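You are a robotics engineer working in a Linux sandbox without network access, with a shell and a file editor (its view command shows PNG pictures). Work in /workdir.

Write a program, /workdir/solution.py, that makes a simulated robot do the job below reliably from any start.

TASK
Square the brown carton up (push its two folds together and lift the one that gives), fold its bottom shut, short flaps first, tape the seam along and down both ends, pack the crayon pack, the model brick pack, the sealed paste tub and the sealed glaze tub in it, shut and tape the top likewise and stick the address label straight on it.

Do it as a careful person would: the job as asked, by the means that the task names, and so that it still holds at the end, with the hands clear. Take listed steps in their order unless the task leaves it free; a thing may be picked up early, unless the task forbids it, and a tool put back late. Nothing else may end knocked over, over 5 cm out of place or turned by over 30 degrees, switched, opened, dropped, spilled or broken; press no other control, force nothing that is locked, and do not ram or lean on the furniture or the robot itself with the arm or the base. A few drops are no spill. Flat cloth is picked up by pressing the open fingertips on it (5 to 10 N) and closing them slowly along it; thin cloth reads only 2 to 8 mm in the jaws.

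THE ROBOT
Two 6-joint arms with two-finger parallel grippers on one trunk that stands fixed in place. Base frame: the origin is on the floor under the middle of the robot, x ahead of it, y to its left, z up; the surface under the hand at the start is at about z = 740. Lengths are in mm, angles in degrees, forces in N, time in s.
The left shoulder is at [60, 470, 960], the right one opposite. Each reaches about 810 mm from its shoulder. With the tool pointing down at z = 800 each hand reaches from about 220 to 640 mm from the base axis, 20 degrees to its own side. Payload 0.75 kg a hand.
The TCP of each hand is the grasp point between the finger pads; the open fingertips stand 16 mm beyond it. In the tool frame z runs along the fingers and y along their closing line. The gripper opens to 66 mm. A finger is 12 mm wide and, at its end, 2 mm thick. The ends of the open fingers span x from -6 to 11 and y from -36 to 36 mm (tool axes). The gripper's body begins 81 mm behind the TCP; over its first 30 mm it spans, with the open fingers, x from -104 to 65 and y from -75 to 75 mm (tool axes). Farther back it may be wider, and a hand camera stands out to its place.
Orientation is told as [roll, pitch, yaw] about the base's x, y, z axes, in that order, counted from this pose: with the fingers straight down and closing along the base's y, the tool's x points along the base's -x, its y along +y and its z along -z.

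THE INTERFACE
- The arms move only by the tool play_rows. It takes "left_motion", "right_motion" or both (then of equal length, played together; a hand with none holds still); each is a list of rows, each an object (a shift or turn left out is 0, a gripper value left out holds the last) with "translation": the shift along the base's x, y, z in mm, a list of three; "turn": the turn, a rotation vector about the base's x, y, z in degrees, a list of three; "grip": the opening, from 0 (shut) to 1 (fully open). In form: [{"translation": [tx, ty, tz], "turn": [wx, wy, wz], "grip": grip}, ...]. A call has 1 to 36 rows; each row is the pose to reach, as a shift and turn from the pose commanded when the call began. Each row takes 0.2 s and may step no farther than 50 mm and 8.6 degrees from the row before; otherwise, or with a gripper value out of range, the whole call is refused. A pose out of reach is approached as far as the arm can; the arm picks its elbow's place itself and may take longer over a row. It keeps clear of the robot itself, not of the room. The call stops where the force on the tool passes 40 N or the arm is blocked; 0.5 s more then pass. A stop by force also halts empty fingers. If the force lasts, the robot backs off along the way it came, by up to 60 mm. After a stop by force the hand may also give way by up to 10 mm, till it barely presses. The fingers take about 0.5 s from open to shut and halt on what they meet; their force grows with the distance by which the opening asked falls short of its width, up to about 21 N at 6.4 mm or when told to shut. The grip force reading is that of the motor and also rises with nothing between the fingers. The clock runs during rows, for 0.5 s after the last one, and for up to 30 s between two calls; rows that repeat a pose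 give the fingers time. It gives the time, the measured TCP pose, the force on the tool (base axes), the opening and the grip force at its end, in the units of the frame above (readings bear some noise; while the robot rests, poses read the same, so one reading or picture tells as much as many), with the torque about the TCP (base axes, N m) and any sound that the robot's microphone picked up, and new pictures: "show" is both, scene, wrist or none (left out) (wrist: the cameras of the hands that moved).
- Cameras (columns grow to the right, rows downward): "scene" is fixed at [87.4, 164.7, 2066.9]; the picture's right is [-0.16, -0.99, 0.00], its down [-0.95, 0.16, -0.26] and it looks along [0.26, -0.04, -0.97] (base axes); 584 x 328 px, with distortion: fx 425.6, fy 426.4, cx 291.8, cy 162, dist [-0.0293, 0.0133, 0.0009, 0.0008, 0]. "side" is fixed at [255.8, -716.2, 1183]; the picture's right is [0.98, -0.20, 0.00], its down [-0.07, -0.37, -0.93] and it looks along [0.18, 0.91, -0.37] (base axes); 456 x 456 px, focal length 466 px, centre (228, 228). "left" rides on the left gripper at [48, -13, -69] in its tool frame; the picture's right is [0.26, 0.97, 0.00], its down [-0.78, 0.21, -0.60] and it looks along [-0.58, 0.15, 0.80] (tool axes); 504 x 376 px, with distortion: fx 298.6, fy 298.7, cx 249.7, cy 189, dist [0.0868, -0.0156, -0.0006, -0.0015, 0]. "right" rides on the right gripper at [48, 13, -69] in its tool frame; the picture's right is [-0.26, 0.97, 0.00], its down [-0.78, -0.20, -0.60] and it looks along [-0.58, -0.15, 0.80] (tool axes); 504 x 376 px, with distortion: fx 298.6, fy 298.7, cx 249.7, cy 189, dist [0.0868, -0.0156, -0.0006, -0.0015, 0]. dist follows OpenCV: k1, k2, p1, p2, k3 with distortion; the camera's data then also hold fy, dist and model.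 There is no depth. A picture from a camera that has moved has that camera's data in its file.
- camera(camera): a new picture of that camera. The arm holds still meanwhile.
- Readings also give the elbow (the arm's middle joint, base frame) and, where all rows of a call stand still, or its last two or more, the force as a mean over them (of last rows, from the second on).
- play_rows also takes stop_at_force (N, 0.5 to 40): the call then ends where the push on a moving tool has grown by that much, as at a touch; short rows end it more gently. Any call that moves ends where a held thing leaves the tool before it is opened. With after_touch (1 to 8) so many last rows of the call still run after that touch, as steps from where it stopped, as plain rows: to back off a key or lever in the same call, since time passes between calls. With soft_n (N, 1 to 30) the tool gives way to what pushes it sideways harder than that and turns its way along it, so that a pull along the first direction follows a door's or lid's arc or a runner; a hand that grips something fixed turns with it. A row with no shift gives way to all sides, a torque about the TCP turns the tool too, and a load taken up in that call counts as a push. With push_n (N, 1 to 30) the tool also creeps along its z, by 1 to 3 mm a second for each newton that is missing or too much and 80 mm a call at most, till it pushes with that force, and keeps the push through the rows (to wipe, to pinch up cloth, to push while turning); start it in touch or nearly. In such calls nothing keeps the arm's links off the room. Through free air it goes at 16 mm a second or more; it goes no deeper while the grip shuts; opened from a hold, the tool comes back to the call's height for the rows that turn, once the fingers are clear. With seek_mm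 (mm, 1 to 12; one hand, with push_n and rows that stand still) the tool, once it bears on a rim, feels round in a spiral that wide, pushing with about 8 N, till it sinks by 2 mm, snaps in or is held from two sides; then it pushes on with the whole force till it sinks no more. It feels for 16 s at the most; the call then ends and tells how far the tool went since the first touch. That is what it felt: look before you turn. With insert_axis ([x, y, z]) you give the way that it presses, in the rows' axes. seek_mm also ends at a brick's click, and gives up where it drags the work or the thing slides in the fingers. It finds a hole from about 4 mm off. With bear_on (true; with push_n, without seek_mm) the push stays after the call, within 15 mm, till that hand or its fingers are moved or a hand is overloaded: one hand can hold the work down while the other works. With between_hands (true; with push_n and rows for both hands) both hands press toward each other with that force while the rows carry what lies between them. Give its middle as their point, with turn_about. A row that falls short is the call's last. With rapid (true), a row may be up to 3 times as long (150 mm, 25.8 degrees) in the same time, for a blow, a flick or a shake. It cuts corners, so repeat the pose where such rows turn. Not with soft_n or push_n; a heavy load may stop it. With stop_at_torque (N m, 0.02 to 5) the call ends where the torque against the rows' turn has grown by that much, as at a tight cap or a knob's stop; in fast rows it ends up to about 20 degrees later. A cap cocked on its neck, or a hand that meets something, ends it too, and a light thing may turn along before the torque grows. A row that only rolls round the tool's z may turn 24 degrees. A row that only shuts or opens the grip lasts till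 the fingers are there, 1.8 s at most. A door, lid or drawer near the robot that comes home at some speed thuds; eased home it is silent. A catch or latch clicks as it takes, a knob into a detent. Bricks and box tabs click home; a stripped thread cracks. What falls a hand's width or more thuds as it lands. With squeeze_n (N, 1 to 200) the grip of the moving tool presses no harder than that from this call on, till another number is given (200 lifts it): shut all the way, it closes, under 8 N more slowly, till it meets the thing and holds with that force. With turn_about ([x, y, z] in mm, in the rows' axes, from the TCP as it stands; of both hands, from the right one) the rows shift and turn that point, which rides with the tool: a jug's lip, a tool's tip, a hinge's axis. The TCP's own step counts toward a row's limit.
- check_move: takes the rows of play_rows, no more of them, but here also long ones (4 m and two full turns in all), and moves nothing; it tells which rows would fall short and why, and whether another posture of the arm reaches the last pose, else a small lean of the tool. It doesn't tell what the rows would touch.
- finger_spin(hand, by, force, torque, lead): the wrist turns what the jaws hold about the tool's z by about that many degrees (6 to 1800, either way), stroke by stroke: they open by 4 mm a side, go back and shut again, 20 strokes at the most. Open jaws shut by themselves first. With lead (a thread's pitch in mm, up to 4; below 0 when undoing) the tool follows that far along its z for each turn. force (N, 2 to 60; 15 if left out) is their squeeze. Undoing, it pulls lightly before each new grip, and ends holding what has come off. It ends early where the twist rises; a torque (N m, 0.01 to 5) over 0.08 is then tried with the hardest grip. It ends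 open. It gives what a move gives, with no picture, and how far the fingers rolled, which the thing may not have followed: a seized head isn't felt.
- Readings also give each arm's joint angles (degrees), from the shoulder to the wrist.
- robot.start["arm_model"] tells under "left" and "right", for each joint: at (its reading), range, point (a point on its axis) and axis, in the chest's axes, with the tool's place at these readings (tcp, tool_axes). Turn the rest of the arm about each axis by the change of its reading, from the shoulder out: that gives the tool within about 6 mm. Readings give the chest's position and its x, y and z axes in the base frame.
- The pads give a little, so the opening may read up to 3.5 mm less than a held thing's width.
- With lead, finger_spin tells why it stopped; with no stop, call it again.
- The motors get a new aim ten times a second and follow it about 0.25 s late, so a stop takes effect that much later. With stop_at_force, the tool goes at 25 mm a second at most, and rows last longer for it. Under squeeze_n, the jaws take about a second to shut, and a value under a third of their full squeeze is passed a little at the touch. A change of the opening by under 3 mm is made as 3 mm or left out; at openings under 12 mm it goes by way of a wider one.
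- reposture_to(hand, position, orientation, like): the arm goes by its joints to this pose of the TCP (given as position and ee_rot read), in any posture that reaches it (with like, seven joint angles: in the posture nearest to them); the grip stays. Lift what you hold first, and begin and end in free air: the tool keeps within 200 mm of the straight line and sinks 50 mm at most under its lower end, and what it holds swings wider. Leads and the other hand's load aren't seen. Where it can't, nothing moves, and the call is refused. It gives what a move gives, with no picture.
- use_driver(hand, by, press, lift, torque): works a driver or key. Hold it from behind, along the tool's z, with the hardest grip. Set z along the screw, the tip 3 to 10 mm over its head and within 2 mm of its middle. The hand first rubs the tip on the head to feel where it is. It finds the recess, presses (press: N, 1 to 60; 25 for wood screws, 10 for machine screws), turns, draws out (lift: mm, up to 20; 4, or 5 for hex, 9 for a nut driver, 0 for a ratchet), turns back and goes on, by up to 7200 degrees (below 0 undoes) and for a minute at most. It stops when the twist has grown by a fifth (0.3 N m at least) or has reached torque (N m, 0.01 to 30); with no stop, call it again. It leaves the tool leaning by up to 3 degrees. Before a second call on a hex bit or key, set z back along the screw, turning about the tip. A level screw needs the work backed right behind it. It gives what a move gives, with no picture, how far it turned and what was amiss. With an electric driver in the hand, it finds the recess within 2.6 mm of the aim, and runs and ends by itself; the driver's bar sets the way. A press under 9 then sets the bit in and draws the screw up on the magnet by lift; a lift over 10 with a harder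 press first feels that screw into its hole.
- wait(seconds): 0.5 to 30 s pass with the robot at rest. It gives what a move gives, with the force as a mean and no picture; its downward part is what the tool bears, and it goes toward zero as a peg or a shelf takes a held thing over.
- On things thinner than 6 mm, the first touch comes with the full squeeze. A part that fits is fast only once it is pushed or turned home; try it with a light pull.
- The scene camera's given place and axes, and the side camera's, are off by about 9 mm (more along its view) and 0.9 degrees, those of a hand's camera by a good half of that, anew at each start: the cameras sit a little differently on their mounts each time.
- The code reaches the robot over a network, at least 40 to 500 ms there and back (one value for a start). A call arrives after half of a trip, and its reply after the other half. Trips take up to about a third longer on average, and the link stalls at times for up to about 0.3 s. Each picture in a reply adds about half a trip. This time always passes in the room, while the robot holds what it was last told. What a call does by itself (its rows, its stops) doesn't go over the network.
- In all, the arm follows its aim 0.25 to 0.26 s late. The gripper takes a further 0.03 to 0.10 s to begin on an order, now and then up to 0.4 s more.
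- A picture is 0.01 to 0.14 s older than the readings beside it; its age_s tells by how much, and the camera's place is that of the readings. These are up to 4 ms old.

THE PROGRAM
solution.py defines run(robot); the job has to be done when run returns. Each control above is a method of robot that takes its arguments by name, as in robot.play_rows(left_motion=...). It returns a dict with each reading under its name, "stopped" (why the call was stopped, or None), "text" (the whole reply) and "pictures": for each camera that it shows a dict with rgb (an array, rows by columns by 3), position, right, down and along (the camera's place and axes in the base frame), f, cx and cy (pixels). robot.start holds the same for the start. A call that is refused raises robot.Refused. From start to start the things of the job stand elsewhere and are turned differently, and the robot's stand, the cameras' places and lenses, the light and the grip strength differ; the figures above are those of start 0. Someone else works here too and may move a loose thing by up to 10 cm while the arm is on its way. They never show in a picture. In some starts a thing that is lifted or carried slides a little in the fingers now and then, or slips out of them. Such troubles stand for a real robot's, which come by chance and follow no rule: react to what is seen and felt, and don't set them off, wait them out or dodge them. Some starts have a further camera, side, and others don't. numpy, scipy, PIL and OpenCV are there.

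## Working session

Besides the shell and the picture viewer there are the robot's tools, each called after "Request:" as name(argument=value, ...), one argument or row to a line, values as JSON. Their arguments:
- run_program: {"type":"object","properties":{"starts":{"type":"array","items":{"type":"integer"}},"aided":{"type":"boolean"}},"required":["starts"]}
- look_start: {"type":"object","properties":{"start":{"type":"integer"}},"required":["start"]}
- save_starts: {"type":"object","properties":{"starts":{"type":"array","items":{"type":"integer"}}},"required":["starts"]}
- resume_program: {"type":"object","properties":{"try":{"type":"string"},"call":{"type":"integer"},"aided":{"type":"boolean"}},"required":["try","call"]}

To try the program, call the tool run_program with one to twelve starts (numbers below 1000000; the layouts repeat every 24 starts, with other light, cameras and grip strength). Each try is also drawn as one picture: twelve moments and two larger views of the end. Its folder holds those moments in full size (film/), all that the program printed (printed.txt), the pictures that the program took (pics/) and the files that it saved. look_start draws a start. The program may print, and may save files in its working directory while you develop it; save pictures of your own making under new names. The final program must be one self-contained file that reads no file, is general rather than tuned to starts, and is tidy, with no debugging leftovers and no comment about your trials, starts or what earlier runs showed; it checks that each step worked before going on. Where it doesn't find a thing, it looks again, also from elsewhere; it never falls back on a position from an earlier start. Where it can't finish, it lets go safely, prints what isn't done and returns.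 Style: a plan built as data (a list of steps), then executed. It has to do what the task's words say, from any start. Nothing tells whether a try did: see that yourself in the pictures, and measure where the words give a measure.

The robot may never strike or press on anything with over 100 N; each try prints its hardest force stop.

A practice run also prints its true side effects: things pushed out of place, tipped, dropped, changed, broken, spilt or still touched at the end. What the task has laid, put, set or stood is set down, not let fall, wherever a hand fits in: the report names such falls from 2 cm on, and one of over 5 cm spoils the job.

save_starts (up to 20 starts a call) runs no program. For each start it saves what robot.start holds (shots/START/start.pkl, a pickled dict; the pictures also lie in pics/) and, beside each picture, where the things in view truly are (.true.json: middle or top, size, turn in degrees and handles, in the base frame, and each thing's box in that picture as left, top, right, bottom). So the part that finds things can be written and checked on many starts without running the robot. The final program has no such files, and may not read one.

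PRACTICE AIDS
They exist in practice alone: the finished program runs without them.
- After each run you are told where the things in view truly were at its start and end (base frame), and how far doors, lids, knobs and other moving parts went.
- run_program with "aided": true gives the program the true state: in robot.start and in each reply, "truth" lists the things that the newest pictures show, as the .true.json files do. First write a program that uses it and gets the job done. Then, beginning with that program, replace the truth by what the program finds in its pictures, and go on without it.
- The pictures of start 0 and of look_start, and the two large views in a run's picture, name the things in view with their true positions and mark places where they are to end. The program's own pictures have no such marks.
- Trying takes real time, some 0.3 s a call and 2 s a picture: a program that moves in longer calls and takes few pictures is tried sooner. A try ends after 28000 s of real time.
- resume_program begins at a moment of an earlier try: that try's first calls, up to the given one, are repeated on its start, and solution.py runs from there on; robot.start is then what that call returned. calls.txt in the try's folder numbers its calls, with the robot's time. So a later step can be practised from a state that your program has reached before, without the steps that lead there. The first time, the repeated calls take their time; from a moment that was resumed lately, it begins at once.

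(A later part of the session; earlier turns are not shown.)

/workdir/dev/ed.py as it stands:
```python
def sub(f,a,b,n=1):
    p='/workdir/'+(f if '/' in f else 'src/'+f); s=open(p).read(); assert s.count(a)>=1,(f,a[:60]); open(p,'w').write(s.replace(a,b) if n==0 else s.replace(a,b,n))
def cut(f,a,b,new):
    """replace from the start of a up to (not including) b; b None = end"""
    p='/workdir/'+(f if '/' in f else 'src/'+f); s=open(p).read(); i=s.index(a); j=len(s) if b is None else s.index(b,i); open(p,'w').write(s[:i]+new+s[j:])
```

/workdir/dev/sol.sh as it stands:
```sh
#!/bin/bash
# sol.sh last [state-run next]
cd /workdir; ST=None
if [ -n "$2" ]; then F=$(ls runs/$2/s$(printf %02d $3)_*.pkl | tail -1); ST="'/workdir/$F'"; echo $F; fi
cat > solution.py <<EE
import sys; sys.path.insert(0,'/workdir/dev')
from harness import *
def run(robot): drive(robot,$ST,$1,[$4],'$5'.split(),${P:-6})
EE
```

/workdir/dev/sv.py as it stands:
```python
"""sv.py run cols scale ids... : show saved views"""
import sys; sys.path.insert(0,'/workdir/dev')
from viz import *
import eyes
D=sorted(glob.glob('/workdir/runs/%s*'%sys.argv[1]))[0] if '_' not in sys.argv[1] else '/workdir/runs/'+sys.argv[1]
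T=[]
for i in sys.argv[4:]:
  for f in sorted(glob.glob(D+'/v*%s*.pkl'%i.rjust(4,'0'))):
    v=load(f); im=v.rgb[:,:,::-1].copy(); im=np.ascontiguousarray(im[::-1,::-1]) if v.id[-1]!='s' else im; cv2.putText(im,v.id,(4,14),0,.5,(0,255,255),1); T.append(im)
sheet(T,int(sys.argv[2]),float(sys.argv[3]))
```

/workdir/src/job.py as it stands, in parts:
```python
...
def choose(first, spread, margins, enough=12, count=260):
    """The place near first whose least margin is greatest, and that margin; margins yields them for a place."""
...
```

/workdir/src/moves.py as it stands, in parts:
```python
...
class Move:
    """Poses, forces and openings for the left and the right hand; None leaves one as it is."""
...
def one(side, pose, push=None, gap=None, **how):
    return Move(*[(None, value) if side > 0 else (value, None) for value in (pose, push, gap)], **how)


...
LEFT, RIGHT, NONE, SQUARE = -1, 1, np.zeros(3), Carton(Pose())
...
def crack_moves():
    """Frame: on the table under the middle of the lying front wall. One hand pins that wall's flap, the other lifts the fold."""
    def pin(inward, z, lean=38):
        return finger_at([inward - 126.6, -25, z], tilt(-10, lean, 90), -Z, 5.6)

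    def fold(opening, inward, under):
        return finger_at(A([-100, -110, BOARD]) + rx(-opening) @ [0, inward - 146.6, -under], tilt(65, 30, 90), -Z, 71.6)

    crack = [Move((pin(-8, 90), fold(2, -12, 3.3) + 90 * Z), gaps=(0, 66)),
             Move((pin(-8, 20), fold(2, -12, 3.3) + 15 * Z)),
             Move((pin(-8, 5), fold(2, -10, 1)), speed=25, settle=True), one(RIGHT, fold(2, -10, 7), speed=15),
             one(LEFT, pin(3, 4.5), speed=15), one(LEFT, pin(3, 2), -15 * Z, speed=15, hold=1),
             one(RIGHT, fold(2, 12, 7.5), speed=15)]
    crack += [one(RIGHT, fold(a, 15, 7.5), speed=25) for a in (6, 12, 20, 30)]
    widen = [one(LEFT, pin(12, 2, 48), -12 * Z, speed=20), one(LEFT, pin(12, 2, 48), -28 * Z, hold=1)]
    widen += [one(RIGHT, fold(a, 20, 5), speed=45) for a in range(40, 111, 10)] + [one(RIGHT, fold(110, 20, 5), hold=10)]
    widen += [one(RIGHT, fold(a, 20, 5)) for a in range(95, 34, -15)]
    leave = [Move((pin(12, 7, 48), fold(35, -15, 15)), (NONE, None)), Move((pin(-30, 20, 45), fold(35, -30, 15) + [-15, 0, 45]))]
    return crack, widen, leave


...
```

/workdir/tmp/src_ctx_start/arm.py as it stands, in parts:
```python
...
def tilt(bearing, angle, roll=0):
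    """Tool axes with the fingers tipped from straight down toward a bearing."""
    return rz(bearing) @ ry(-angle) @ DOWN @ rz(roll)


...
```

View /workdir/m.png

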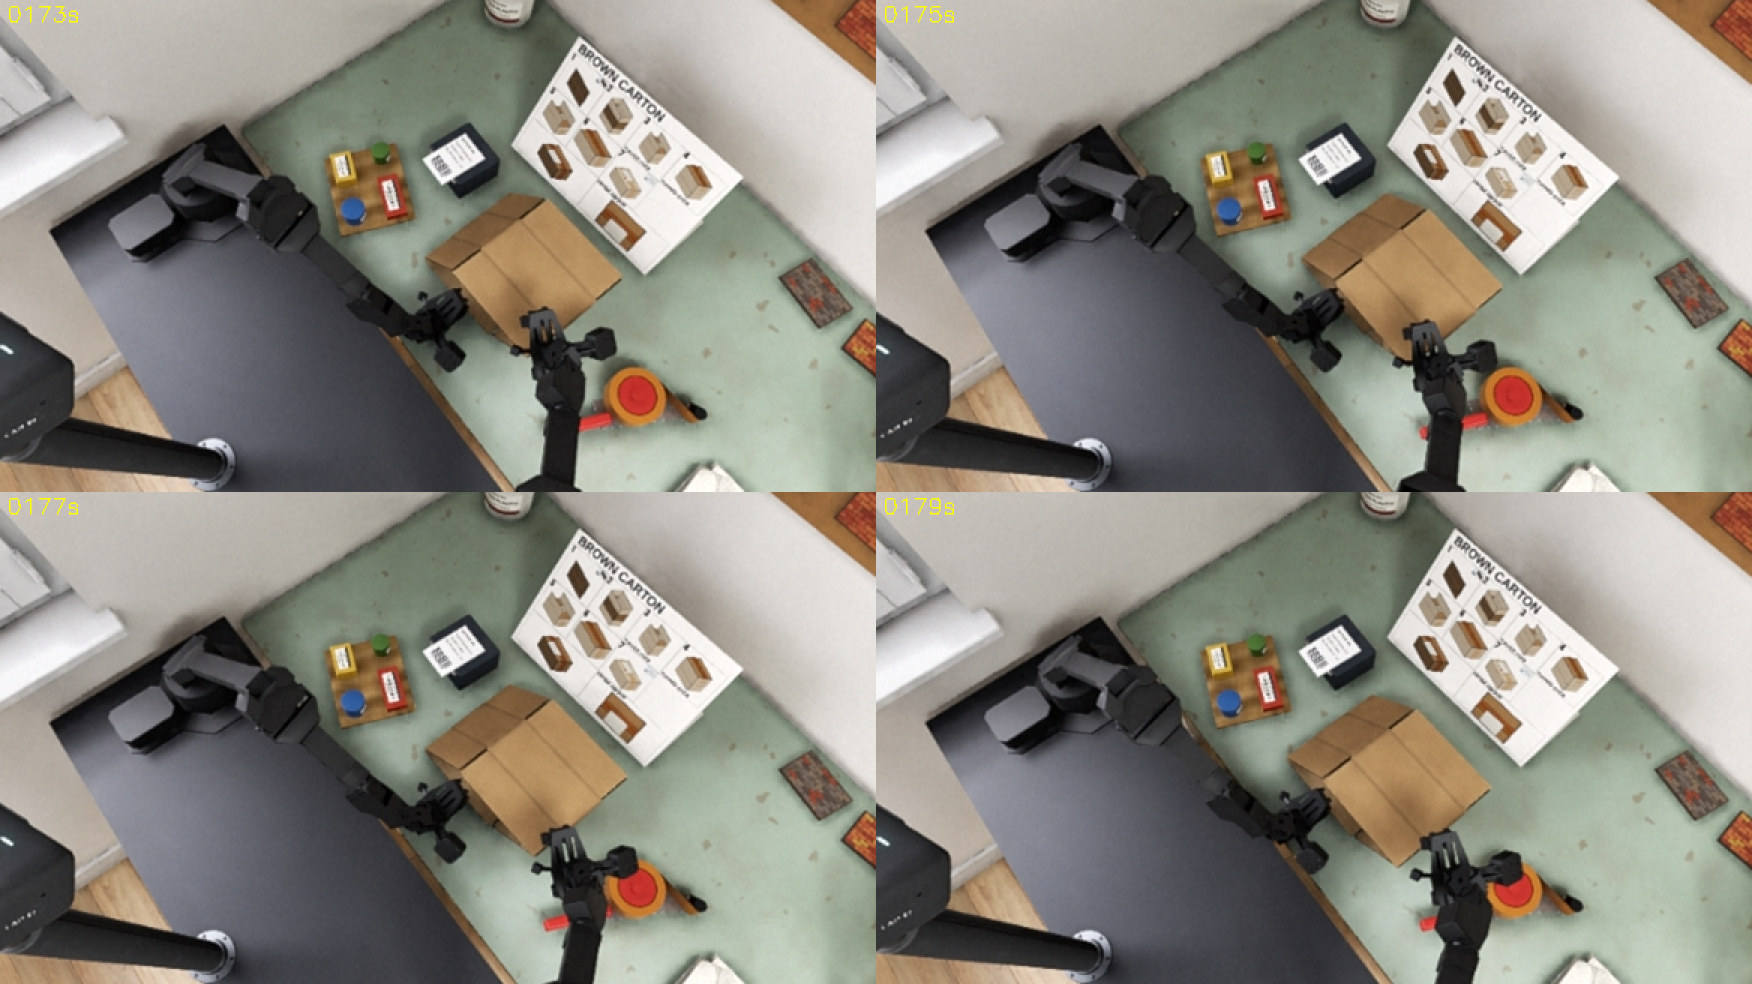

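```bash
cd /workdir; python3 - <<'E'
import sys; sys.path.insert(0,'dev')
from ed import *
sub('moves.py',"tilt(65, 30, 90), -Z, 71.6)","tilt(65, 35, 90), -Z, 71.6)")
sub('moves.py',"Move((pin(-30, 20, 45), fold(35, -30, 15) + [-15, 0, 45]))]","one(RIGHT, fold(35, -30, 15) + [-15, 0, 45]), one(LEFT, pin(2, 10, 47)), one(LEFT, pin(-10, 14, 46)), one(LEFT, pin(-30, 20, 45))]")
E
P=1 dev/sol.sh 3 114_start258 3 3 "side right"
```

```text
runs/114_start258/s03_114.pkl
```

Request:
resume_program(
  try="114_start258",
  call=114,
  aided=true,
)

```text
start 258: the program ran to its end; ended at 321 s after 142 calls; force stops 0; side effects: none; picture: runs/115_start258/film.png
truly, at the start (base frame, mm): brown carton middle [444.0, -24.0, 742.0], turned -100.0 degrees; crayon pack middle [382.0, 264.0, 758.0], turned 67.0 degrees; brown carton inside top [400.0, -16.0, 818.0], turned -100.0 degrees; model brick pack middle [334.0, 382.0, 765.0], turned 67.0 degrees; sealed paste tub middle [291.0, 281.0, 768.0], turned 67.0 degrees; sealed glaze tub middle [424.0, 363.0, 767.0], turned 67.0 degrees; address label middle [529.0, 230.0, 815.0], turned -94.0 degrees; brown carton left bottom flap middle [367.0, 26.0, 748.0], turned to 0.0 degrees (shut 90.0, open 0.0); brown carton front bottom flap middle [357.0, -8.0, 742.0], turned to 0.0 degrees (shut 90.0, open 0.0); brown carton back bottom flap middle [330.0, -156.0, 751.0], turned to 0.0 degrees (shut 90.0, open 0.0); brown carton left wall middle [450.0, 11.0, 748.0], turned to 2.0 degrees (shut 90.0, open 0.0); brown carton right bottom flap middle [327.0, -191.0, 744.0], turned to -0.0 degrees (shut 90.0, open 0.0); order parts board middle [356.0, 318.0, 744.0], turned 67.0 degrees; brown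 carton back wall middle [417.0, -171.0, 751.0], turned to 178.0 degrees (shut 90.0, open 0.0); brown carton right wall middle [411.0, -206.0, 744.0], turned to 2.0 degrees (shut 90.0, open 0.0); brown carton left top flap middle [534.0, -4.0, 748.0], turned to 0.0 degrees (shut 90.0, open 0.0)
truly, at the end (base frame, mm): brown carton middle [459.0, 15.0, 742.0], turned -98.0 degrees; crayon pack middle [382.0, 264.0, 758.0], turned 67.0 degrees; brown carton inside top [415.0, 21.0, 819.0], turned -98.0 degrees; model brick pack middle [334.0, 382.0, 765.0], turned 67.0 degrees; sealed paste tub middle [291.0, 281.0, 768.0], turned 67.0 degrees; sealed glaze tub middle [424.0, 363.0, 767.0], turned 67.0 degrees; address label middle [529.0, 230.0, 815.0], turned -94.0 degrees; brown carton back bottom flap middle [359.0, -68.0, 862.0], turned to -1.3 degrees (shut 90.0, open 0.0); brown carton back wall middle [447.0, -80.0, 861.0], turned to 129.7 degrees (shut 90.0, open 0.0); brown carton left bottom flap middle [384.0, 89.0, 803.0], turned to 0.2 degrees (shut 90.0, open 0.0); brown carton right bottom flap middle [354.0, -131.0, 801.0], turned to 1.0 degrees (shut 90.0, open 0.0); brown carton left wall middle [468.0, 78.0, 803.0], turned to 50.3 degrees (shut 90.0, open 0.0); brown carton right wall middle [439.0, -143.0, 800.0], turned to 50.3 degrees (shut 90.0, open 0.0); brown carton back top flap middle [535.0, -92.0, 861.0], turned to 0.0 degrees (shut 90.0, open 0.0); brown carton left top flap middle [552.0, 67.0, 803.0], turned to -0.4 degrees (shut 90.0, open 0.0); brown carton right top flap middle [523.0, -154.0, 801.0], turned to 1.3 degrees (shut 90.0, open 0.0)
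truly, parts that move: brown carton left bottom flap turns from 90 (shut) to 0 (open) degrees: 0 at the start, 0 to 0.3 on the way, 0.2 at the end; brown carton front bottom flap turns from 90 (shut) to 0 (open) degrees: 0 at the start, -8.2 to 1.4 on the way, -0.2 at the end; brown carton back bottom flap turns from 90 (shut) to 0 (open) degrees: 0 at the start, -4.7 to 1.3 on the way, -1.3 at the end; brown carton left wall turns from 90 (shut) to 0 (open) degrees: 2 at the start, 2 to 104.8 on the way, 50.3 at the end; brown carton right bottom flap turns from 90 (shut) to 0 (open) degrees: -0 at the start, -0.1 to 7 on the way, 1 at the end; brown carton back wall turns from 90 (shut) to 0 (open) degrees: 178 at the start, 75.2 to 178 on the way, 129.7 at the end; brown carton right wall turns from 90 (shut) to 0 (open) degrees: 2 at the start, 2 to 104.8 on the way, 50.3 at the end; brown carton left top flap turns from 90 (shut) to 0 (open) degrees: 0 at the start, -0.4 to 0 on the way, -0.4 at the end
```

```bash
cd /workdir; cat runs/115_start258/log.txt | cut -c1-200 | tail -14; ls runs/115_start258 | grep side | tail -7
```

```text
     . 199 r[  9 144 -88][-4 -0  2] g66 c [86. 72.  3.] [0. 0. 0.] 95 [ 0. -0.  0.  0.]
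     . 203 r[ 30 139 -88][-4 -0  2] g66 c [98. 71.  3.] [-0.  0.  0.] 105 [ 0. -0.  0.  0.]
     . 207 r[ 30 139 -88][-4  0  3] g66 c [99. 70.  3.] [0. 0. 0.] 105 [ 0. -0.  0.  0.]
     . 211 r[ -2 145 -88][0 0 3] g66 c [83. 72.  3.] [ 0.  0. -0.] 93 [ 0. -0.  0.  0.]
     . 215 r[-35 142 -88][1 1 3] g66 c [65. 72.  4.] [-0.  1.  0.] 79 [ 0. -0.  0.  0.]
     . 219 r[-67 131 -88][-1  1  3] g66 c [47. 65.  4.] [0. 0. 0.] 64 [ 0. -0.  0.  0.]
     . 223 r[-94 112 -88][0 1 3] g66 c [34. 57.  4.] [-0.  1. -0.] 52 [ 0. -0.  0.  0.]
     . 227 r[-115   86  -88][1 2 2] g66 c [27. 52.  4.] [-0.  1.  0.] 46 [ 0. -0.  0.  0.]
     . 231 l[  50    3 -113][-0 -2 -2] g0 r[-149   98  -88][-1 -0  1] g66 c [27. 52.  7.] [ 1.  1. -0.] 45 [ 0. -0.  0.  0.]
     . 235 r[-162  152 -103][-1  1  2] g66 c [27. 52.  7.] [ 1.  1. -0.] 45 [ 0. -0.  0.  1.]
     . 239 l[  50    6 -123][0 0 1] g0 c [28. 55.  1.] [2. 1. 0.] 45 [ 0. -0.  0.  1.]
     . 243 l[  50   10 -135][ 1 -0  2] g0 c [29. 56. -9.] [3. 1. 0.] 45 [ 0. -0.  0.  1.]
     . 247 l[  50   16 -155][-0  1 -0] g0 c [ 27.  60. -30.] [5. 1. 0.] 45 [ 0. -0.  0.  1.]
    carton 0252l [454. -31. 801.] 83 open 50 [0. 0. 0. 0.] share 0.79/453  err [ 0.3 -0.3  0.3 -0.7 -0.1 -0. ] -0 [-0.  1.  0.  1.]
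side0221.png
side0225.png
side0229.png
side0233.png
side0237.png
side0241.png
side0245.png
```

```bash
cd /workdir; python3 - <<'E'
import cv2,numpy as np,glob
D='runs/115_start258/'
T=[cv2.resize(cv2.imread(D+f'side0{n}.png')[130:400,100:400],None,fx=2,fy=2,interpolation=cv2.INTER_CUBIC) for n in (233,245)]
cv2.imwrite('m2.png',np.hstack(T))
E
python3 dev/sv.py 115_start258 2 1.3 235r 247r 235 247 2>&1 | tail -1; ls runs/115_start258/v023* runs/115_start258/v024*
```

```text
runs/115_start258/v0231r.pkl
runs/115_start258/v0233s.pkl
runs/115_start258/v0235r.pkl
runs/115_start258/v0237s.pkl
runs/115_start258/v0239r.pkl
runs/115_start258/v0241s.pkl
runs/115_start258/v0243r.pkl
runs/115_start258/v0245s.pkl
runs/115_start258/v0247r.pkl
```

View /workdir/m2.png

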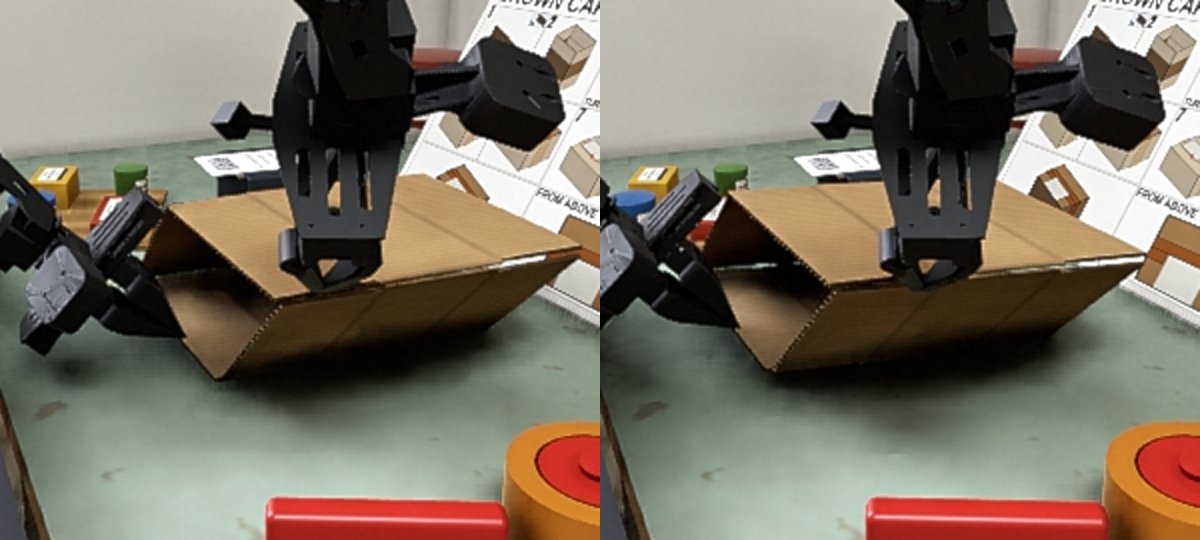

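```bash
cd /workdir; cat > solution.py <<'E'
import cv2,numpy as np
def run(robot):
    def shot(tag):
        r=robot.camera(camera='left'); cv2.imwrite(f'l{tag}.png',r['pictures']['left']['rgb'][::-1,::-1,::-1])
    shot(0); print(robot.start['left_finger_gap'])
    r=robot.play_rows(left_motion=[dict(grip=.2)]*4); print(r['left_finger_gap'],r['left_position']); shot(1)
    r=robot.camera(camera='side'); cv2.imwrite('s1.png',r['pictures']['side']['rgb'][:,:,::-1])
E
```

```text
(no output)
```

Request:
resume_program(
  try="115_start258",
  call=243,
)

```text
start 258: the program ran to its end; ended at 306 s after 4 calls; force stops 0; side effects: carton front bottom is still touched; picture: runs/116_start258/film.png
truly, at the start (base frame, mm): brown carton middle [444.0, -24.0, 742.0], turned -100.0 degrees; crayon pack middle [382.0, 264.0, 758.0], turned 67.0 degrees; brown carton inside top [400.0, -16.0, 818.0], turned -100.0 degrees; model brick pack middle [334.0, 382.0, 765.0], turned 67.0 degrees; sealed paste tub middle [291.0, 281.0, 768.0], turned 67.0 degrees; sealed glaze tub middle [424.0, 363.0, 767.0], turned 67.0 degrees; address label middle [529.0, 230.0, 815.0], turned -94.0 degrees; brown carton left bottom flap middle [367.0, 26.0, 748.0], turned to 0.0 degrees (shut 90.0, open 0.0); brown carton front bottom flap middle [357.0, -8.0, 742.0], turned to 0.0 degrees (shut 90.0, open 0.0); brown carton back bottom flap middle [330.0, -156.0, 751.0], turned to 0.0 degrees (shut 90.0, open 0.0); brown carton left wall middle [450.0, 11.0, 748.0], turned to 2.0 degrees (shut 90.0, open 0.0); brown carton right bottom flap middle [327.0, -191.0, 744.0], turned to -0.0 degrees (shut 90.0, open 0.0); order parts board middle [356.0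, 318.0, 744.0], turned 67.0 degrees; brown carton back wall middle [417.0, -171.0, 751.0], turned to 178.0 degrees (shut 90.0, open 0.0); brown carton right wall middle [411.0, -206.0, 744.0], turned to 2.0 degrees (shut 90.0, open 0.0); brown carton left top flap middle [534.0, -4.0, 748.0], turned to 0.0 degrees (shut 90.0, open 0.0)
truly, at the end (base frame, mm): brown carton middle [459.0, 0.0, 744.0], turned -88.0 degrees; crayon pack middle [382.0, 264.0, 758.0], turned 67.0 degrees; brown carton inside top [416.0, -2.0, 822.0], turned -88.0 degrees; model brick pack middle [334.0, 382.0, 765.0], turned 67.0 degrees; sealed paste tub middle [291.0, 281.0, 768.0], turned 67.0 degrees; sealed glaze tub middle [424.0, 363.0, 767.0], turned 67.0 degrees; address label middle [529.0, 230.0, 815.0], turned -94.0 degrees; brown carton front bottom flap middle [370.0, -4.0, 748.0], turned to 1.9 degrees (shut 90.0, open 0.0); brown carton left bottom flap middle [373.0, 55.0, 803.0], turned to 0.2 degrees (shut 90.0, open 0.0); brown carton back bottom flap middle [377.0, -109.0, 856.0], turned to 1.3 degrees (shut 90.0, open 0.0); brown carton right bottom flap middle [382.0, -167.0, 801.0], turned to 1.1 degrees (shut 90.0, open 0.0); brown carton left wall middle [458.0, 58.0, 801.0], turned to 45.4 degrees (shut 90.0, open 0.0); brown carton right wall middle [467.0, -164.0, 798.0], turned to 45.4 degrees (shut 90.0, open 0.0); brown carton back wall middle [466.0, -105.0, 855.0], turned to 134.6 degrees (shut 90.0, open 0.0); red tape gun middle [457.0, -377.0, 769.0], turned -25.0 degrees; brown carton front top flap middle [547.0, 3.0, 742.0], turned to 1.2 degrees (shut 90.0, open 0.0)
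truly, parts that move: brown carton left bottom flap turns from 90 (shut) to 0 (open) degrees: 0 at the start, 0 to 0.3 on the way, 0.2 at the end; brown carton front bottom flap turns from 90 (shut) to 0 (open) degrees: 0 at the start, -0.1 to 1.9 on the way, 1.9 at the end; brown carton back bottom flap turns from 90 (shut) to 0 (open) degrees: 0 at the start, -1.5 to 1.3 on the way, 1.3 at the end; brown carton left wall turns from 90 (shut) to 0 (open) degrees: 2 at the start, 2 to 104.8 on the way, 45.4 at the end; brown carton right bottom flap turns from 90 (shut) to 0 (open) degrees: -0 at the start, -0.1 to 7 on the way, 1.1 at the end; brown carton back wall turns from 90 (shut) to 0 (open) degrees: 178 at the start, 75.2 to 178 on the way, 134.6 at the end; brown carton right wall turns from 90 (shut) to 0 (open) degrees: 2 at the start, 2 to 104.8 on the way, 45.4 at the end; brown carton left top flap turns from 90 (shut) to 0 (open) degrees: 0 at the start, 0 to 0 on the way, 0 at the end
0.0
12.9 [338.1, -27.3, 768.7]
```

```bash
cd /workdir; cat runs/116_start258/printed.txt; python3 - <<'E'
import cv2,numpy as np,glob
D='runs/116_start258/'
T=[cv2.resize(cv2.imread(D+f'l{n}.png')[60:300,110:400],None,fx=2.5,fy=2.5,interpolation=cv2.INTER_CUBIC) for n in (0,1)]
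cv2.imwrite('m2.png',np.hstack(T))
E
```

```text
0.0
12.9 [338.1, -27.3, 768.7]
```

View /workdir/m2.png

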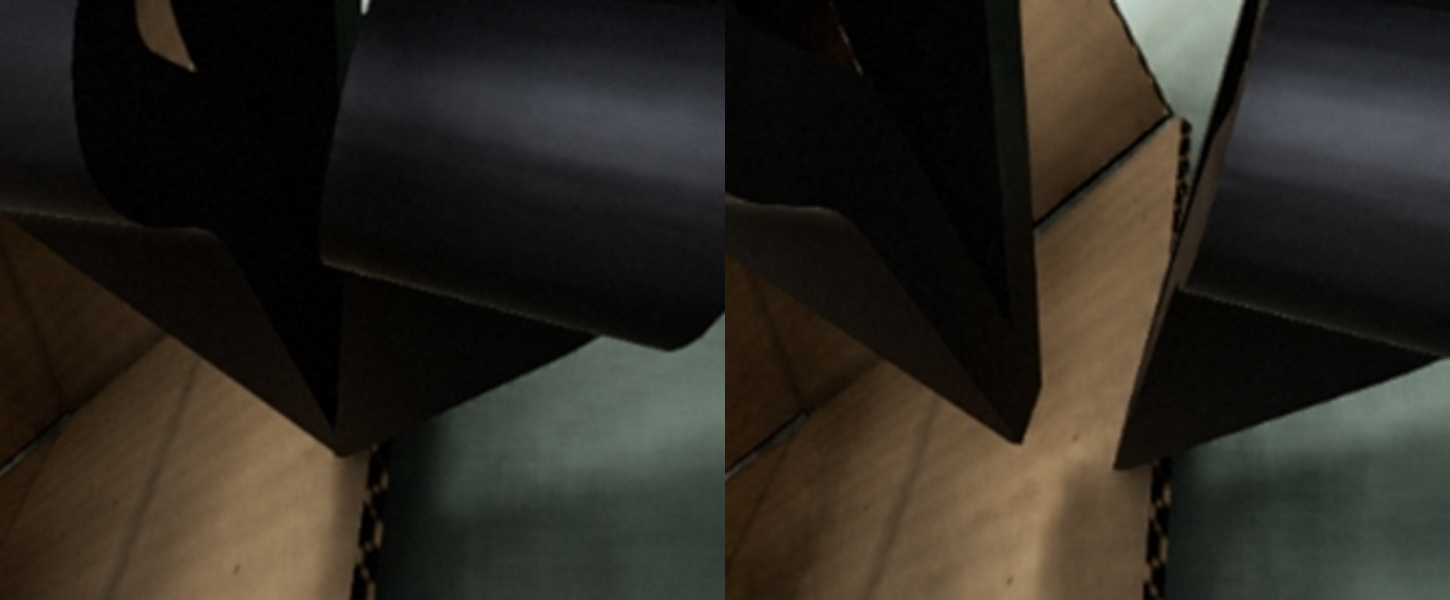

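```bash
cd /workdir; python3 - <<'E'
import sys; sys.path.insert(0,'dev')
from ed import *
cut('moves.py',"    widen += [one(RIGHT, fold(a, 20, 5)) for a in range(95, 34, -15)]","    return crack, widen, leave","""    widen += [one(RIGHT, fold(a, 20, 5)) for a in (95, 80, 65, 58)]
    leave = [one(LEFT, pin(8, 8, 48), NONE), one(LEFT, pin(-30, 16, 48)), one(RIGHT, fold(48, 10, 8), speed=30), one(RIGHT, fold(40, -15, 15)), one(RIGHT, fold(35, -30, 15) + [-15, 0, 45])]
""")
E
P=1 dev/sol.sh 3 114_start258 3 3
```

```text
runs/114_start258/s03_114.pkl
```

Request:
resume_program(
  try="114_start258",
  call=114,
  aided=true,
)

```text
start 258: the program ran to its end; ended at 307 s after 76 calls; force stops 0; side effects: none; picture: runs/117_start258/film.png
truly, at the start (base frame, mm): brown carton middle [444.0, -24.0, 742.0], turned -100.0 degrees; crayon pack middle [382.0, 264.0, 758.0], turned 67.0 degrees; brown carton inside top [400.0, -16.0, 818.0], turned -100.0 degrees; model brick pack middle [334.0, 382.0, 765.0], turned 67.0 degrees; sealed paste tub middle [291.0, 281.0, 768.0], turned 67.0 degrees; sealed glaze tub middle [424.0, 363.0, 767.0], turned 67.0 degrees; address label middle [529.0, 230.0, 815.0], turned -94.0 degrees; brown carton left bottom flap middle [367.0, 26.0, 748.0], turned to 0.0 degrees (shut 90.0, open 0.0); brown carton front bottom flap middle [357.0, -8.0, 742.0], turned to 0.0 degrees (shut 90.0, open 0.0); brown carton back bottom flap middle [330.0, -156.0, 751.0], turned to 0.0 degrees (shut 90.0, open 0.0); brown carton left wall middle [450.0, 11.0, 748.0], turned to 2.0 degrees (shut 90.0, open 0.0); brown carton right bottom flap middle [327.0, -191.0, 744.0], turned to -0.0 degrees (shut 90.0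, open 0.0); order parts board middle [356.0, 318.0, 744.0], turned 67.0 degrees; brown carton back wall middle [417.0, -171.0, 751.0], turned to 178.0 degrees (shut 90.0, open 0.0); brown carton right wall middle [411.0, -206.0, 744.0], turned to 2.0 degrees (shut 90.0, open 0.0); brown carton left top flap middle [534.0, -4.0, 748.0], turned to 0.0 degrees (shut 90.0, open 0.0)
truly, at the end (base frame, mm): brown carton middle [480.0, -3.0, 742.0], turned -88.0 degrees; crayon pack middle [382.0, 264.0, 758.0], turned 67.0 degrees; brown carton inside top [435.0, -4.0, 819.0], turned -88.0 degrees; model brick pack middle [334.0, 382.0, 765.0], turned 67.0 degrees; sealed paste tub middle [291.0, 281.0, 768.0], turned 67.0 degrees; sealed glaze tub middle [424.0, 363.0, 767.0], turned 67.0 degrees; address label middle [529.0, 230.0, 815.0], turned -94.0 degrees; brown carton back bottom flap middle [393.0, -96.0, 866.0], turned to -1.3 degrees (shut 90.0, open 0.0); brown carton left bottom flap middle [393.0, 61.0, 804.0], turned to 0.1 degrees (shut 90.0, open 0.0); brown carton back wall middle [482.0, -93.0, 865.0], turned to 127.4 degrees (shut 90.0, open 0.0); brown carton right bottom flap middle [399.0, -161.0, 803.0], turned to 1.4 degrees (shut 90.0, open 0.0); brown carton left wall middle [478.0, 63.0, 805.0], turned to 52.6 degrees (shut 90.0, open 0.0); brown carton right wall middle [484.0, -160.0, 802.0], turned to 52.6 degrees (shut 90.0, open 0.0); brown carton back top flap middle [571.0, -91.0, 865.0], turned to 0.0 degrees (shut 90.0, open 0.0); brown carton left top flap middle [563.0, 66.0, 804.0], turned to 0.0 degrees (shut 90.0, open 0.0); brown carton front bottom flap middle [391.0, -5.0, 742.0], turned to -0.1 degrees (shut 90.0, open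 0.0)
truly, parts that move: brown carton left bottom flap turns from 90 (shut) to 0 (open) degrees: 0 at the start, 0 to 0.3 on the way, 0.1 at the end; brown carton front bottom flap turns from 90 (shut) to 0 (open) degrees: 0 at the start, -0.3 to 0.1 on the way, -0.1 at the end; brown carton back bottom flap turns from 90 (shut) to 0 (open) degrees: 0 at the start, -1.6 to 0 on the way, -1.3 at the end; brown carton left wall turns from 90 (shut) to 0 (open) degrees: 2 at the start, 2 to 105.9 on the way, 52.6 at the end; brown carton right bottom flap turns from 90 (shut) to 0 (open) degrees: -0 at the start, -0 to 7.2 on the way, 1.4 at the end; brown carton back wall turns from 90 (shut) to 0 (open) degrees: 178 at the start, 74.1 to 178 on the way, 127.4 at the end; brown carton right wall turns from 90 (shut) to 0 (open) degrees: 2 at the start, 2 to 105.9 on the way, 52.6 at the end; brown carton left top flap turns from 90 (shut) to 0 (open) degrees: 0 at the start, 0 to 0 on the way, 0 at the end
```

```bash
cd /workdir; cat runs/117_start258/log.txt | cut -c1-200 | tail -12
```

```text
     . 161 r[ 30 139 -88][-1 -2  1] g66 c [100.  70.   3.] [-0.  0. -0.] 106 [ 0. -0.  0. -0.]
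     . 163 r[ 30 139 -88][-1 -1  1] g66 c [100.  70.   3.] [-0.  0.  0.] 106 [ 0. -0.  0. -0.]
     . 165 r[ -2 145 -88][-2 -1  1] g66 c [82. 73.  3.] [-0.  1.  0.] 92 [ 0. -0.  0. -0.]
     . 167 r[-35 142 -88][-2 -1  1] g66 c [63. 71.  3.] [0. 0. 0.] 77 [ 0. -0.  0. -0.]
     . 169 r[-67 131 -88][-0 -1  1] g66 c [46. 65.  3.] [0. 0. 0.] 64 [ 0. -0.  0. -0.]
     . 171 r[-80 123 -88][-0  0 -0] g66 c [39. 61.  4.] [-0.  0.  0.] 57 [ 0. -0.  0. -0.]
     . 173 l[  50    4 -117][2 2 1] g0 c [39. 61.  4.] [-0.  0.  0.] 57 [ 0. -0.  0. -0.]
     . 175 l[  50   12 -155][-0 -0 -0] g0 c [39. 61.  4.] [-0.  0.  0.] 57 [ 0. -0.  0. -0.]
     . 177 r[-106  114  -88][1 1 0] g66 c [34. 58.  4.] [-0.  0.  0.] 53 [ 0. -0.  0. -0.]
     . 179 r[-142  110  -88][-0 -1 -1] g66 c [34. 58.  3.] [0. 0. 0.] 53 [ 0. -0.  0. -0.]
     . 181 r[-162  152 -103][-1 -1 -0] g66 c [34. 58.  3.] [0. 0. 0.] 53 [ 0. -0.  0. -0.]
    carton 0186l [483. -47. 803.] 92 open 53 [0. 0. 0. 0.] share 0.79/466  err [ 0.7 -0.2  0.2 -0.5 -0.  -0.1] -0 [ 0. -0.  0. -0.]
```

```bash
cd /workdir; python3 - <<'E'
import sys; sys.path.insert(0,'dev')
from ed import *
cut('moves.py',"    leave = [one(LEFT, pin(8, 8, 48), NONE)","    return crack, widen, leave","""    leave = [one(LEFT, pin(8, 8, 48), NONE), one(LEFT, pin(-30, 20, 45)), one(RIGHT, fold(48, 10, 8), speed=30)]
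    leave += [one(RIGHT, fold(40, -15, 15)), one(RIGHT, fold(35, -30, 15) + [-15, 0, 45])]
""")
E
grep -n -A14 "^11 fetch" runs/112_start257/log.txt | cut -c1-260; grep -A12 "^13 put" runs/112_start257/log.txt | cut -c1-260; ls runs/112_start257/s1*
```

```text
36:11 fetch_gun @373 214MB 49s
37-    find tape gun 379 [ 571. -435.  769.] err [1.9 2.1 0.  0.3]
38-    confirm tape gun 386 [ 568. -437.  769.] err [-1.1  0.1  0.  -0.2]
39-12 tape @390 214MB 51s
40-    camera [-0.2  1.  -0.4] [ 0.   0.1 -0.1]
41-    grip 393 pitch -1.2 roll 1.4 [-0.7 -2.1  1.3] share 0.67/55 err [-0.6 -0.7  0.1] [-1.3 -1.8 -0.4]
42-    camera [-0.4  0.9 -0.4] [ 0.   0.2 -0.1]
43-    grip 397 pitch -1.0 roll -1.2 [ 0.7 -2.   0.7] share 0.65/60 err [-2.2  0.1  0.2] [-2.7 -1.  -0. ]
44-     403 heard: rip
45-     406 heard: rip
46-     408 heard: rip
47-     410 heard: rip
48-     415 heard: rip
49-     426 heard: rip, rip
50-     427 heard: rip, rip
13 put_back tape gun @456 214MB 53s
FAILED @461 Unreachable('right [   6.    5.  119. -175.  -56.   -0.]') put_back:400 move:339 tracks:334
None recover @462 214MB 53s
    find tape gun 472 [ 580. -451.  769.] err [2.9 2.1 0.  0.4]
    carton 0476l [ 402. -130.  867.] 112 open 92 [90. 90. 71. 88.] share 0.53/399  err [ 0.4 -0.1  0.   0.2 -0.  -0. ] -1 [94. 98. 90. 90.]
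    tape [0.78, 0.62, 0.63, 0.62, 0.62, 0.74, 0.85, 0.84, 0.7, 0.67, 0.68, 0.69, 0.7, 0.74, 1.17, 1.18, 1.09, 1.06, 1.06, 1.1]
15 tidy_gun @486 214MB 56s
16 turn_over @486 214MB 56s
     . 499 l[118  39   4][-1 -0  1] g50 r[-118   39    4][ 0 -0  0] g50 c [-1. -0. -0.] [-0.  0.  0.] 92 [94. 98. 90. 90.]
     . 501 l[114  39   4][-0  2  1] g50 r[-114   39    4][-4 -1  1] g50 c [-3.  0.  0.] [-0.  0.  1.] 92 [94. 98. 90. 90.]
     . 503 l[114  39  15][-1  2 -1] g50 r[-114   39   15][-3 -0 -1] g50 c [-3.  1.  9.] [0. 1. 1.] 92 [94. 98. 90. 90.]
     . 505 l[116  28  45][-1 -3  2] g50 r[-111   33   41][-4  2 -1] g50 c [-2. -4. 22.] [16.  1. -1.] 92 [94. 98. 90. 90.]
     . 507 l[119  17  63][-1  0 -0] g50 r[-108   28   57][-4  1  0] g50 c [-0. -5. 23.] [37.  0. -2.] 92 [94. 98. 90. 90.]
runs/112_start257/s10_337.pkl
runs/112_start257/s11_373.pkl
runs/112_start257/s12_390.pkl
runs/112_start257/s13_456.pkl
runs/112_start257/s16_486.pkl
```

```bash
cd /workdir; cat src/eyes.py
```

```text
from moves import *

# ---------------------------------------------------------------- getting about, looking, and learning the arms' errors

ARM_SPREAD = A([1, 1, 1, 3, 3, 3, 6, 6, 6, .4, .4])
MOUNT_SPREAD = A([.6, .5, .6, .25, .25, .25])
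ROOM = {'table': Block(Pose([600, 0, TABLE - 100]), [1600, 2000, 200]),
        'bench': Block(Pose([-120, 0, 735]), [600, 2000, 200]),
        'trunk': Block(Pose([-200, 0, 1000]), [440, 600, 800]),
        'leaflet': Block(Pose([790, -75, 850], ry(36)), [150, 750, 380]),
        'wall': Block(Pose([400, 722, 1200]), [1600, 200, 1200]),
        'left corner': Block(Pose([950, 620, 900]), [300, 260, 400]),
        'right side': Block(Pose([600, -740, TABLE]), [800, 400, 110])}


def flat_carton(x, y, yaw):
    return Carton(Pose([x, y, TABLE + 5.9], rz(yaw) @ np.column_stack([Y, Z, X])), 2.0)


def offset_of(pose, other):
    """The nudge that takes other to pose."""
    shift, twist = pose.p - other.p, turn_of(pose.R @ other.R.T)
    return A([shift[0], shift[1], twist[2], shift[2], twist[0], twist[1]])


def follow(arm, path, near, closely):
    track = [arm.ik(path[0], near)]
    for a, b in zip(path, path[1:]):
        count = int(max(A(a.apart(b)) / [15, 4])) + 1 if closely else 1
        for k in range(count):
            track.append(arm.ik(a.toward(b, (k + 1) / count) if closely else b, track[-1]))
    return A(track)


def postures(arm, path, closely=True):
    """The joint angles along a path, for each way of bending the wrist that can follow it."""
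    try:
        q = arm.ik(path[0])
        tracks = [follow(arm, path, near, closely) for near in (q, A([*q[:3], wrap(q[3] + 180), -q[4], wrap(q[5] + 180)]))]
    except Unreachable:
        return []
    return [t for t in tracks if min(map(room, t)) > 1 and np.abs(np.diff(t, axis=0)).max(initial=0) < (40 if closely else 100)]


def gaze(arm, at, bearing, rise, distance, roll=0):
    """The hand's pose that shows a place clear of the fingers, from that bearing and angle of rise."""
    ray = -rz(bearing) @ ry(-rise) @ X
    camera = axes(ray, rz(bearing) @ ry(-rise) @ Z) @ rz(roll) @ rx(-10)
    return Pose(at - ray * distance, camera) @ arm.mount.inv()


class Eyes(Rig):
    def __init__(self, robot):
        super().__init__(robot)
        self.things = {'all on the table': [Block(Pose([600, 0, TABLE]), [800, 1200, 160])]}
        self.room, self.places = dict(ROOM), {}
        self.carton, self.taped = None, False
        self.scene_error = Pose()

    def other(self, arm):
        return self.L if arm is self.R else self.R

    def idle(self):
        return [arm for arm in self.arms if not arm.holds and not arm.force.any()]

    def obstacles(self, without=None):
        return list(self.room.values()) + [block for name, blocks in self.things.items() if name != without for block in blocks]

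    def space(self, arm, gap=None, extra=()):
        other = self.other(arm)
        blocks = self.obstacles() + list(extra) + list(self.carton.blocks().values() if self.carton and arm.holds != 'carton' else [])
        return Space(arm, blocks, balls(other, other.goal, other.gap), gap)

    def travel(self, arm, path, gap=None, extra=()):
        """Through free air to the first pose of a path, in a posture that can follow the rest."""
        tracks = postures(arm, path if isinstance(path, list) else [path])
        if not tracks:
            raise Unreachable(f'the {arm.name} arm cannot reach')
        best = max(tracks, key=lambda t: min(20, *map(room, t)) - np.abs(t[0] - arm.goal).sum() / 100)
        self.go(arm, best[0], gap, extra)

    def go(self, arm, q, gap=None, extra=()):
        other = self.other(arm)
        if self.space(arm, gap).distances(q)[-1] < 12 and other in self.idle():
            self.park(other)
        way = self.space(arm, gap, extra).route(arm.goal, q)
        if gap is not None and abs(gap - arm.gap) > 1.5:
            self.grip({arm: gap})
        for via in way:
            self.swing({arm: via})
        self.sync(arm, q)

    def park(self, *arms):
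        for arm in arms or self.idle():
            place = tip_at([290, -430 * arm.side, 1030], tilt(0, 10))
            if arm.target.apart(place)[0] > 60:
                self.travel(arm, place)

    def look(self, arm, at, bearing=None, rise=60, distance=330, margin=35, extra=()):
        """A picture of a place from the reachable spot nearest to the one asked for."""
        bearing = bearing_of(arm.shoulder - at) if bearing is None else bearing
        space = self.space(arm, None if arm.holds else 66, extra)
        changes = np.random.default_rng(2).normal(size=(900, 4)) * np.linspace(0, 1, 900)[:, None] ** .7
        for change in sorted(changes, key=np.linalg.norm):
            b, r, d, roll = A([bearing, rise, distance, 0]) + change * [25, 12, 45, 50]
            found = [t[0] for t in postures(arm, [gaze(arm, at, b, min(r, 100), d, roll)]) if room(t[0]) > 8 and abs(t[0, 4]) > 8]
            found = [q for q in found if space.clearance(q) > margin]
            if found:
                self.go(arm, min(found, key=lambda q: np.abs(q - arm.goal).sum()), None if arm.holds else 66, extra)
                return self.view(arm)
        raise Unreachable(f'no place for the {arm.name} hand to look from')

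    def picture(self, camera):
        reply = self.robot.camera(camera=camera)
        if 'left_position' in reply:
            self.read(reply)
        return reply['pictures'][camera]

    def view(self, arm):
        other, picture = self.other(arm), self.picture(arm.name)
        view = View(picture, arm.pose @ arm.mount)
        for side in (-1, 1):
            view.hide_hull(arm.pose(finger_corners(arm.gap, side)))
        view.hide_balls(*balls(other, other.q, other.gap, load=False))
        return view

    def overview(self):
        picture = self.picture('scene')
        view = View(picture, Pose(picture['position'], np.column_stack([picture[k] for k in ('right', 'down', 'along')])) @ self.scene_error)
        for arm in self.arms:
            view.hide_balls(*balls(arm, arm.q, arm.gap, load=False))
        return view

    def spot_flat_carton(self, view):
        """Where a card-coloured rectangle of its size fits best on the table."""
        grid = np.stack(np.meshgrid(np.arange(80, 900, 5.), np.arange(-600, 500, 5.), [TABLE + 12], indexing='ij'), -1)[:, :, 0]
        level = ((view.sample(view.tinted('card'), view.project(grid)) * 2. - 1) * view.shows(grid)).astype(np.float32)
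        found = []
        for yaw in range(-60, 61, 4):
            within = (np.abs(np.stack(np.meshgrid(*[np.arange(-260, 261, 5.)] * 2, indexing='ij'), -1) @ rz(yaw)[:2, :2]) - [126, 184]).max(-1)
            score = cv2.filter2D(level, -1, np.float32(2 * (within < 0) - 1.) * (within < 20), borderType=cv2.BORDER_CONSTANT)
            found.append((score.max(), *grid.reshape(-1, 3)[score.argmax(), :2], yaw))
        score, *place = max(found)
        return flat_carton(*place) if score > 1800 else None

    def find_flat_carton(self):
        looks = [self.overview] + [lambda arm=arm, y=y: self.look(arm, A([430, y, TABLE]), rise=75, distance=480, margin=70)
                                   for arm, y in ((self.R, -100), (self.L, 50), (self.R, -250))]
        for look in looks:
            carton = self.spot_flat_carton(look())
            if carton:
                return carton
        raise Failed('the flat carton is not in sight')

    def telling_postures(self, arm, carton, count):
        """Postures to see the carton from, chosen so that together they tell most about the joints' errors."""
        space, chance, choices = self.space(arm, 66), np.random.default_rng(3), []
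        for _ in range(3000):
            pose = gaze(arm, carton.pose.p, *chance.uniform([-180, 42, 330, -180], [180, 90, 450, 180]))
            for q in (t[0] for t in postures(arm, [pose])):
                if len(choices) < 70 and room(q) > 14 and abs(q[4]) > 15 and space.clearance(q) > 75:
                    held = pose.inv() @ carton.pose
                    rates = A([offset_of(arm.fk(q, arm.error + e) @ held, carton.pose) for e in np.diag(ARM_SPREAD * .01)]) * 100
                    choices.append((q, rates / [.6, .6, .15, .6, .2, .2]))
        known, chosen = np.eye(11), []
        for _ in range(min(count, len(choices))):
            q, rates = choices.pop(int(np.argmax([np.linalg.slogdet(known + r @ r.T)[1] for _, r in choices])))
            known += rates @ rates.T
            chosen.append(q)
        order = [arm.goal]
        while chosen:
            order.append(chosen.pop(int(np.argmin([np.abs(q - order[-1]).sum() for q in chosen]))))
        return order[1:]

    def calibrate(self):
        """Learns each arm's joint and base errors from pictures of the flat carton."""
        for arm in self.arms:
            self.sync(arm, arm.q)
        self.park()
        self.grip({arm: 66 for arm in self.arms})
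        carton, sightings, mounts = self.find_flat_carton(), [], {}
        for arm in (self.R, self.L):
            seen = []
            for q in self.telling_postures(arm, carton, 9):
                self.go(arm, q)
                picture = self.picture(arm.name)
                seen.append((arm.q, picture, *find_mount(picture, arm.mount, arm.gap)))
            good = [mount.p for _, _, mount, share in seen if share > .6]
            if len(good) < 3:
                raise Failed('the fingers do not show clearly')
            mounts[arm] = arm.mount = Pose(np.median(good, 0), arm.mount.R)
            self.park(arm)
            for q, picture, _, _ in seen:
                tool = arm.fk(q)
                view = View(picture, tool @ arm.mount)
                for side in (-1, 1):
                    view.hide_hull(tool(finger_corners(66, side)))
                fits = [Fit([(view.edges('card'), True)], lambda x: carton.at(nudged(carton.pose, x)).shape(), A([26, 26, 5, 12, 3, 3]) * k) for k in (1, .4, 1.8)]
                fit = max(fits, key=lambda f: f.found - .4 * f.shown)
                if fit.share > .6 and fit.found > 90:
                    doubt = 9 * np.linalg.inv(fit.sureness + np.diag(fit.spread ** -2)) + np.diag([.35, .35, .06, .35, .06, .06]) ** 2
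                    sightings.append((arm, q, view.pose.inv() @ nudged(carton.pose, fit.x), np.linalg.cholesky(np.linalg.inv(doubt))))
        self.carton = self.adjust(carton, sightings, mounts)
        self.scene_error = self.camera_error(self.overview(), [7, 7, 12, .8, .8, .8])

    def camera_error(self, view, spread):
        """How the camera has to be shifted and turned for the carton to show where it is known to be."""
        def carton(x):
            return self.carton.at(view.pose @ Pose(x[:3], turn(x[3:])).inv() @ view.pose.inv() @ self.carton.pose)

        fit = Fit([(view.edges('card'), True)], lambda x: carton(x).shape(), spread)
        return Pose(fit.x[:3], turn(fit.x[3:])) if fit.share > .4 else Pose()

    def adjust(self, carton, sightings, mounts):
        """Sets the errors at which all sightings agree on one place of the carton, and gives the carton there."""
        share = {self.L: slice(3, 20), self.R: slice(20, 37)}
        spread = np.r_[100, 100, 30, ARM_SPREAD, MOUNT_SPREAD, ARM_SPREAD, MOUNT_SPREAD]

        def mount(arm, x):
            e = x[share[arm]]
            return Pose(mounts[arm].p + e[11:14], turn(e[14:]) @ mounts[arm].R)

        def misfits(x):
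            lying = nudged(carton.pose, x[:3])
            return A([offset_of(arm.fk(q, x[share[arm]][:11]) @ mount(arm, x) @ seen, lying) @ weight for arm, q, seen, weight in sightings])

        while min(sum(s[0] is arm for s in sightings) for arm in self.arms) >= 6:
            x = least_squares(lambda x: np.r_[misfits(x).ravel(), x / spread], np.zeros(37), x_scale=spread).x
            misfit = np.sqrt((misfits(x) ** 2).mean(1))
            self.note('calibration misfits', misfit)
            if misfit.max() < 2.2:
                for arm in self.arms:
                    arm.error, arm.mount = x[share[arm]][:11], mount(arm, x)
                return carton.at(nudged(carton.pose, x[:3]))
            del sightings[misfit.argmax()]
        raise Failed('the pictures of the flat carton do not agree')
```

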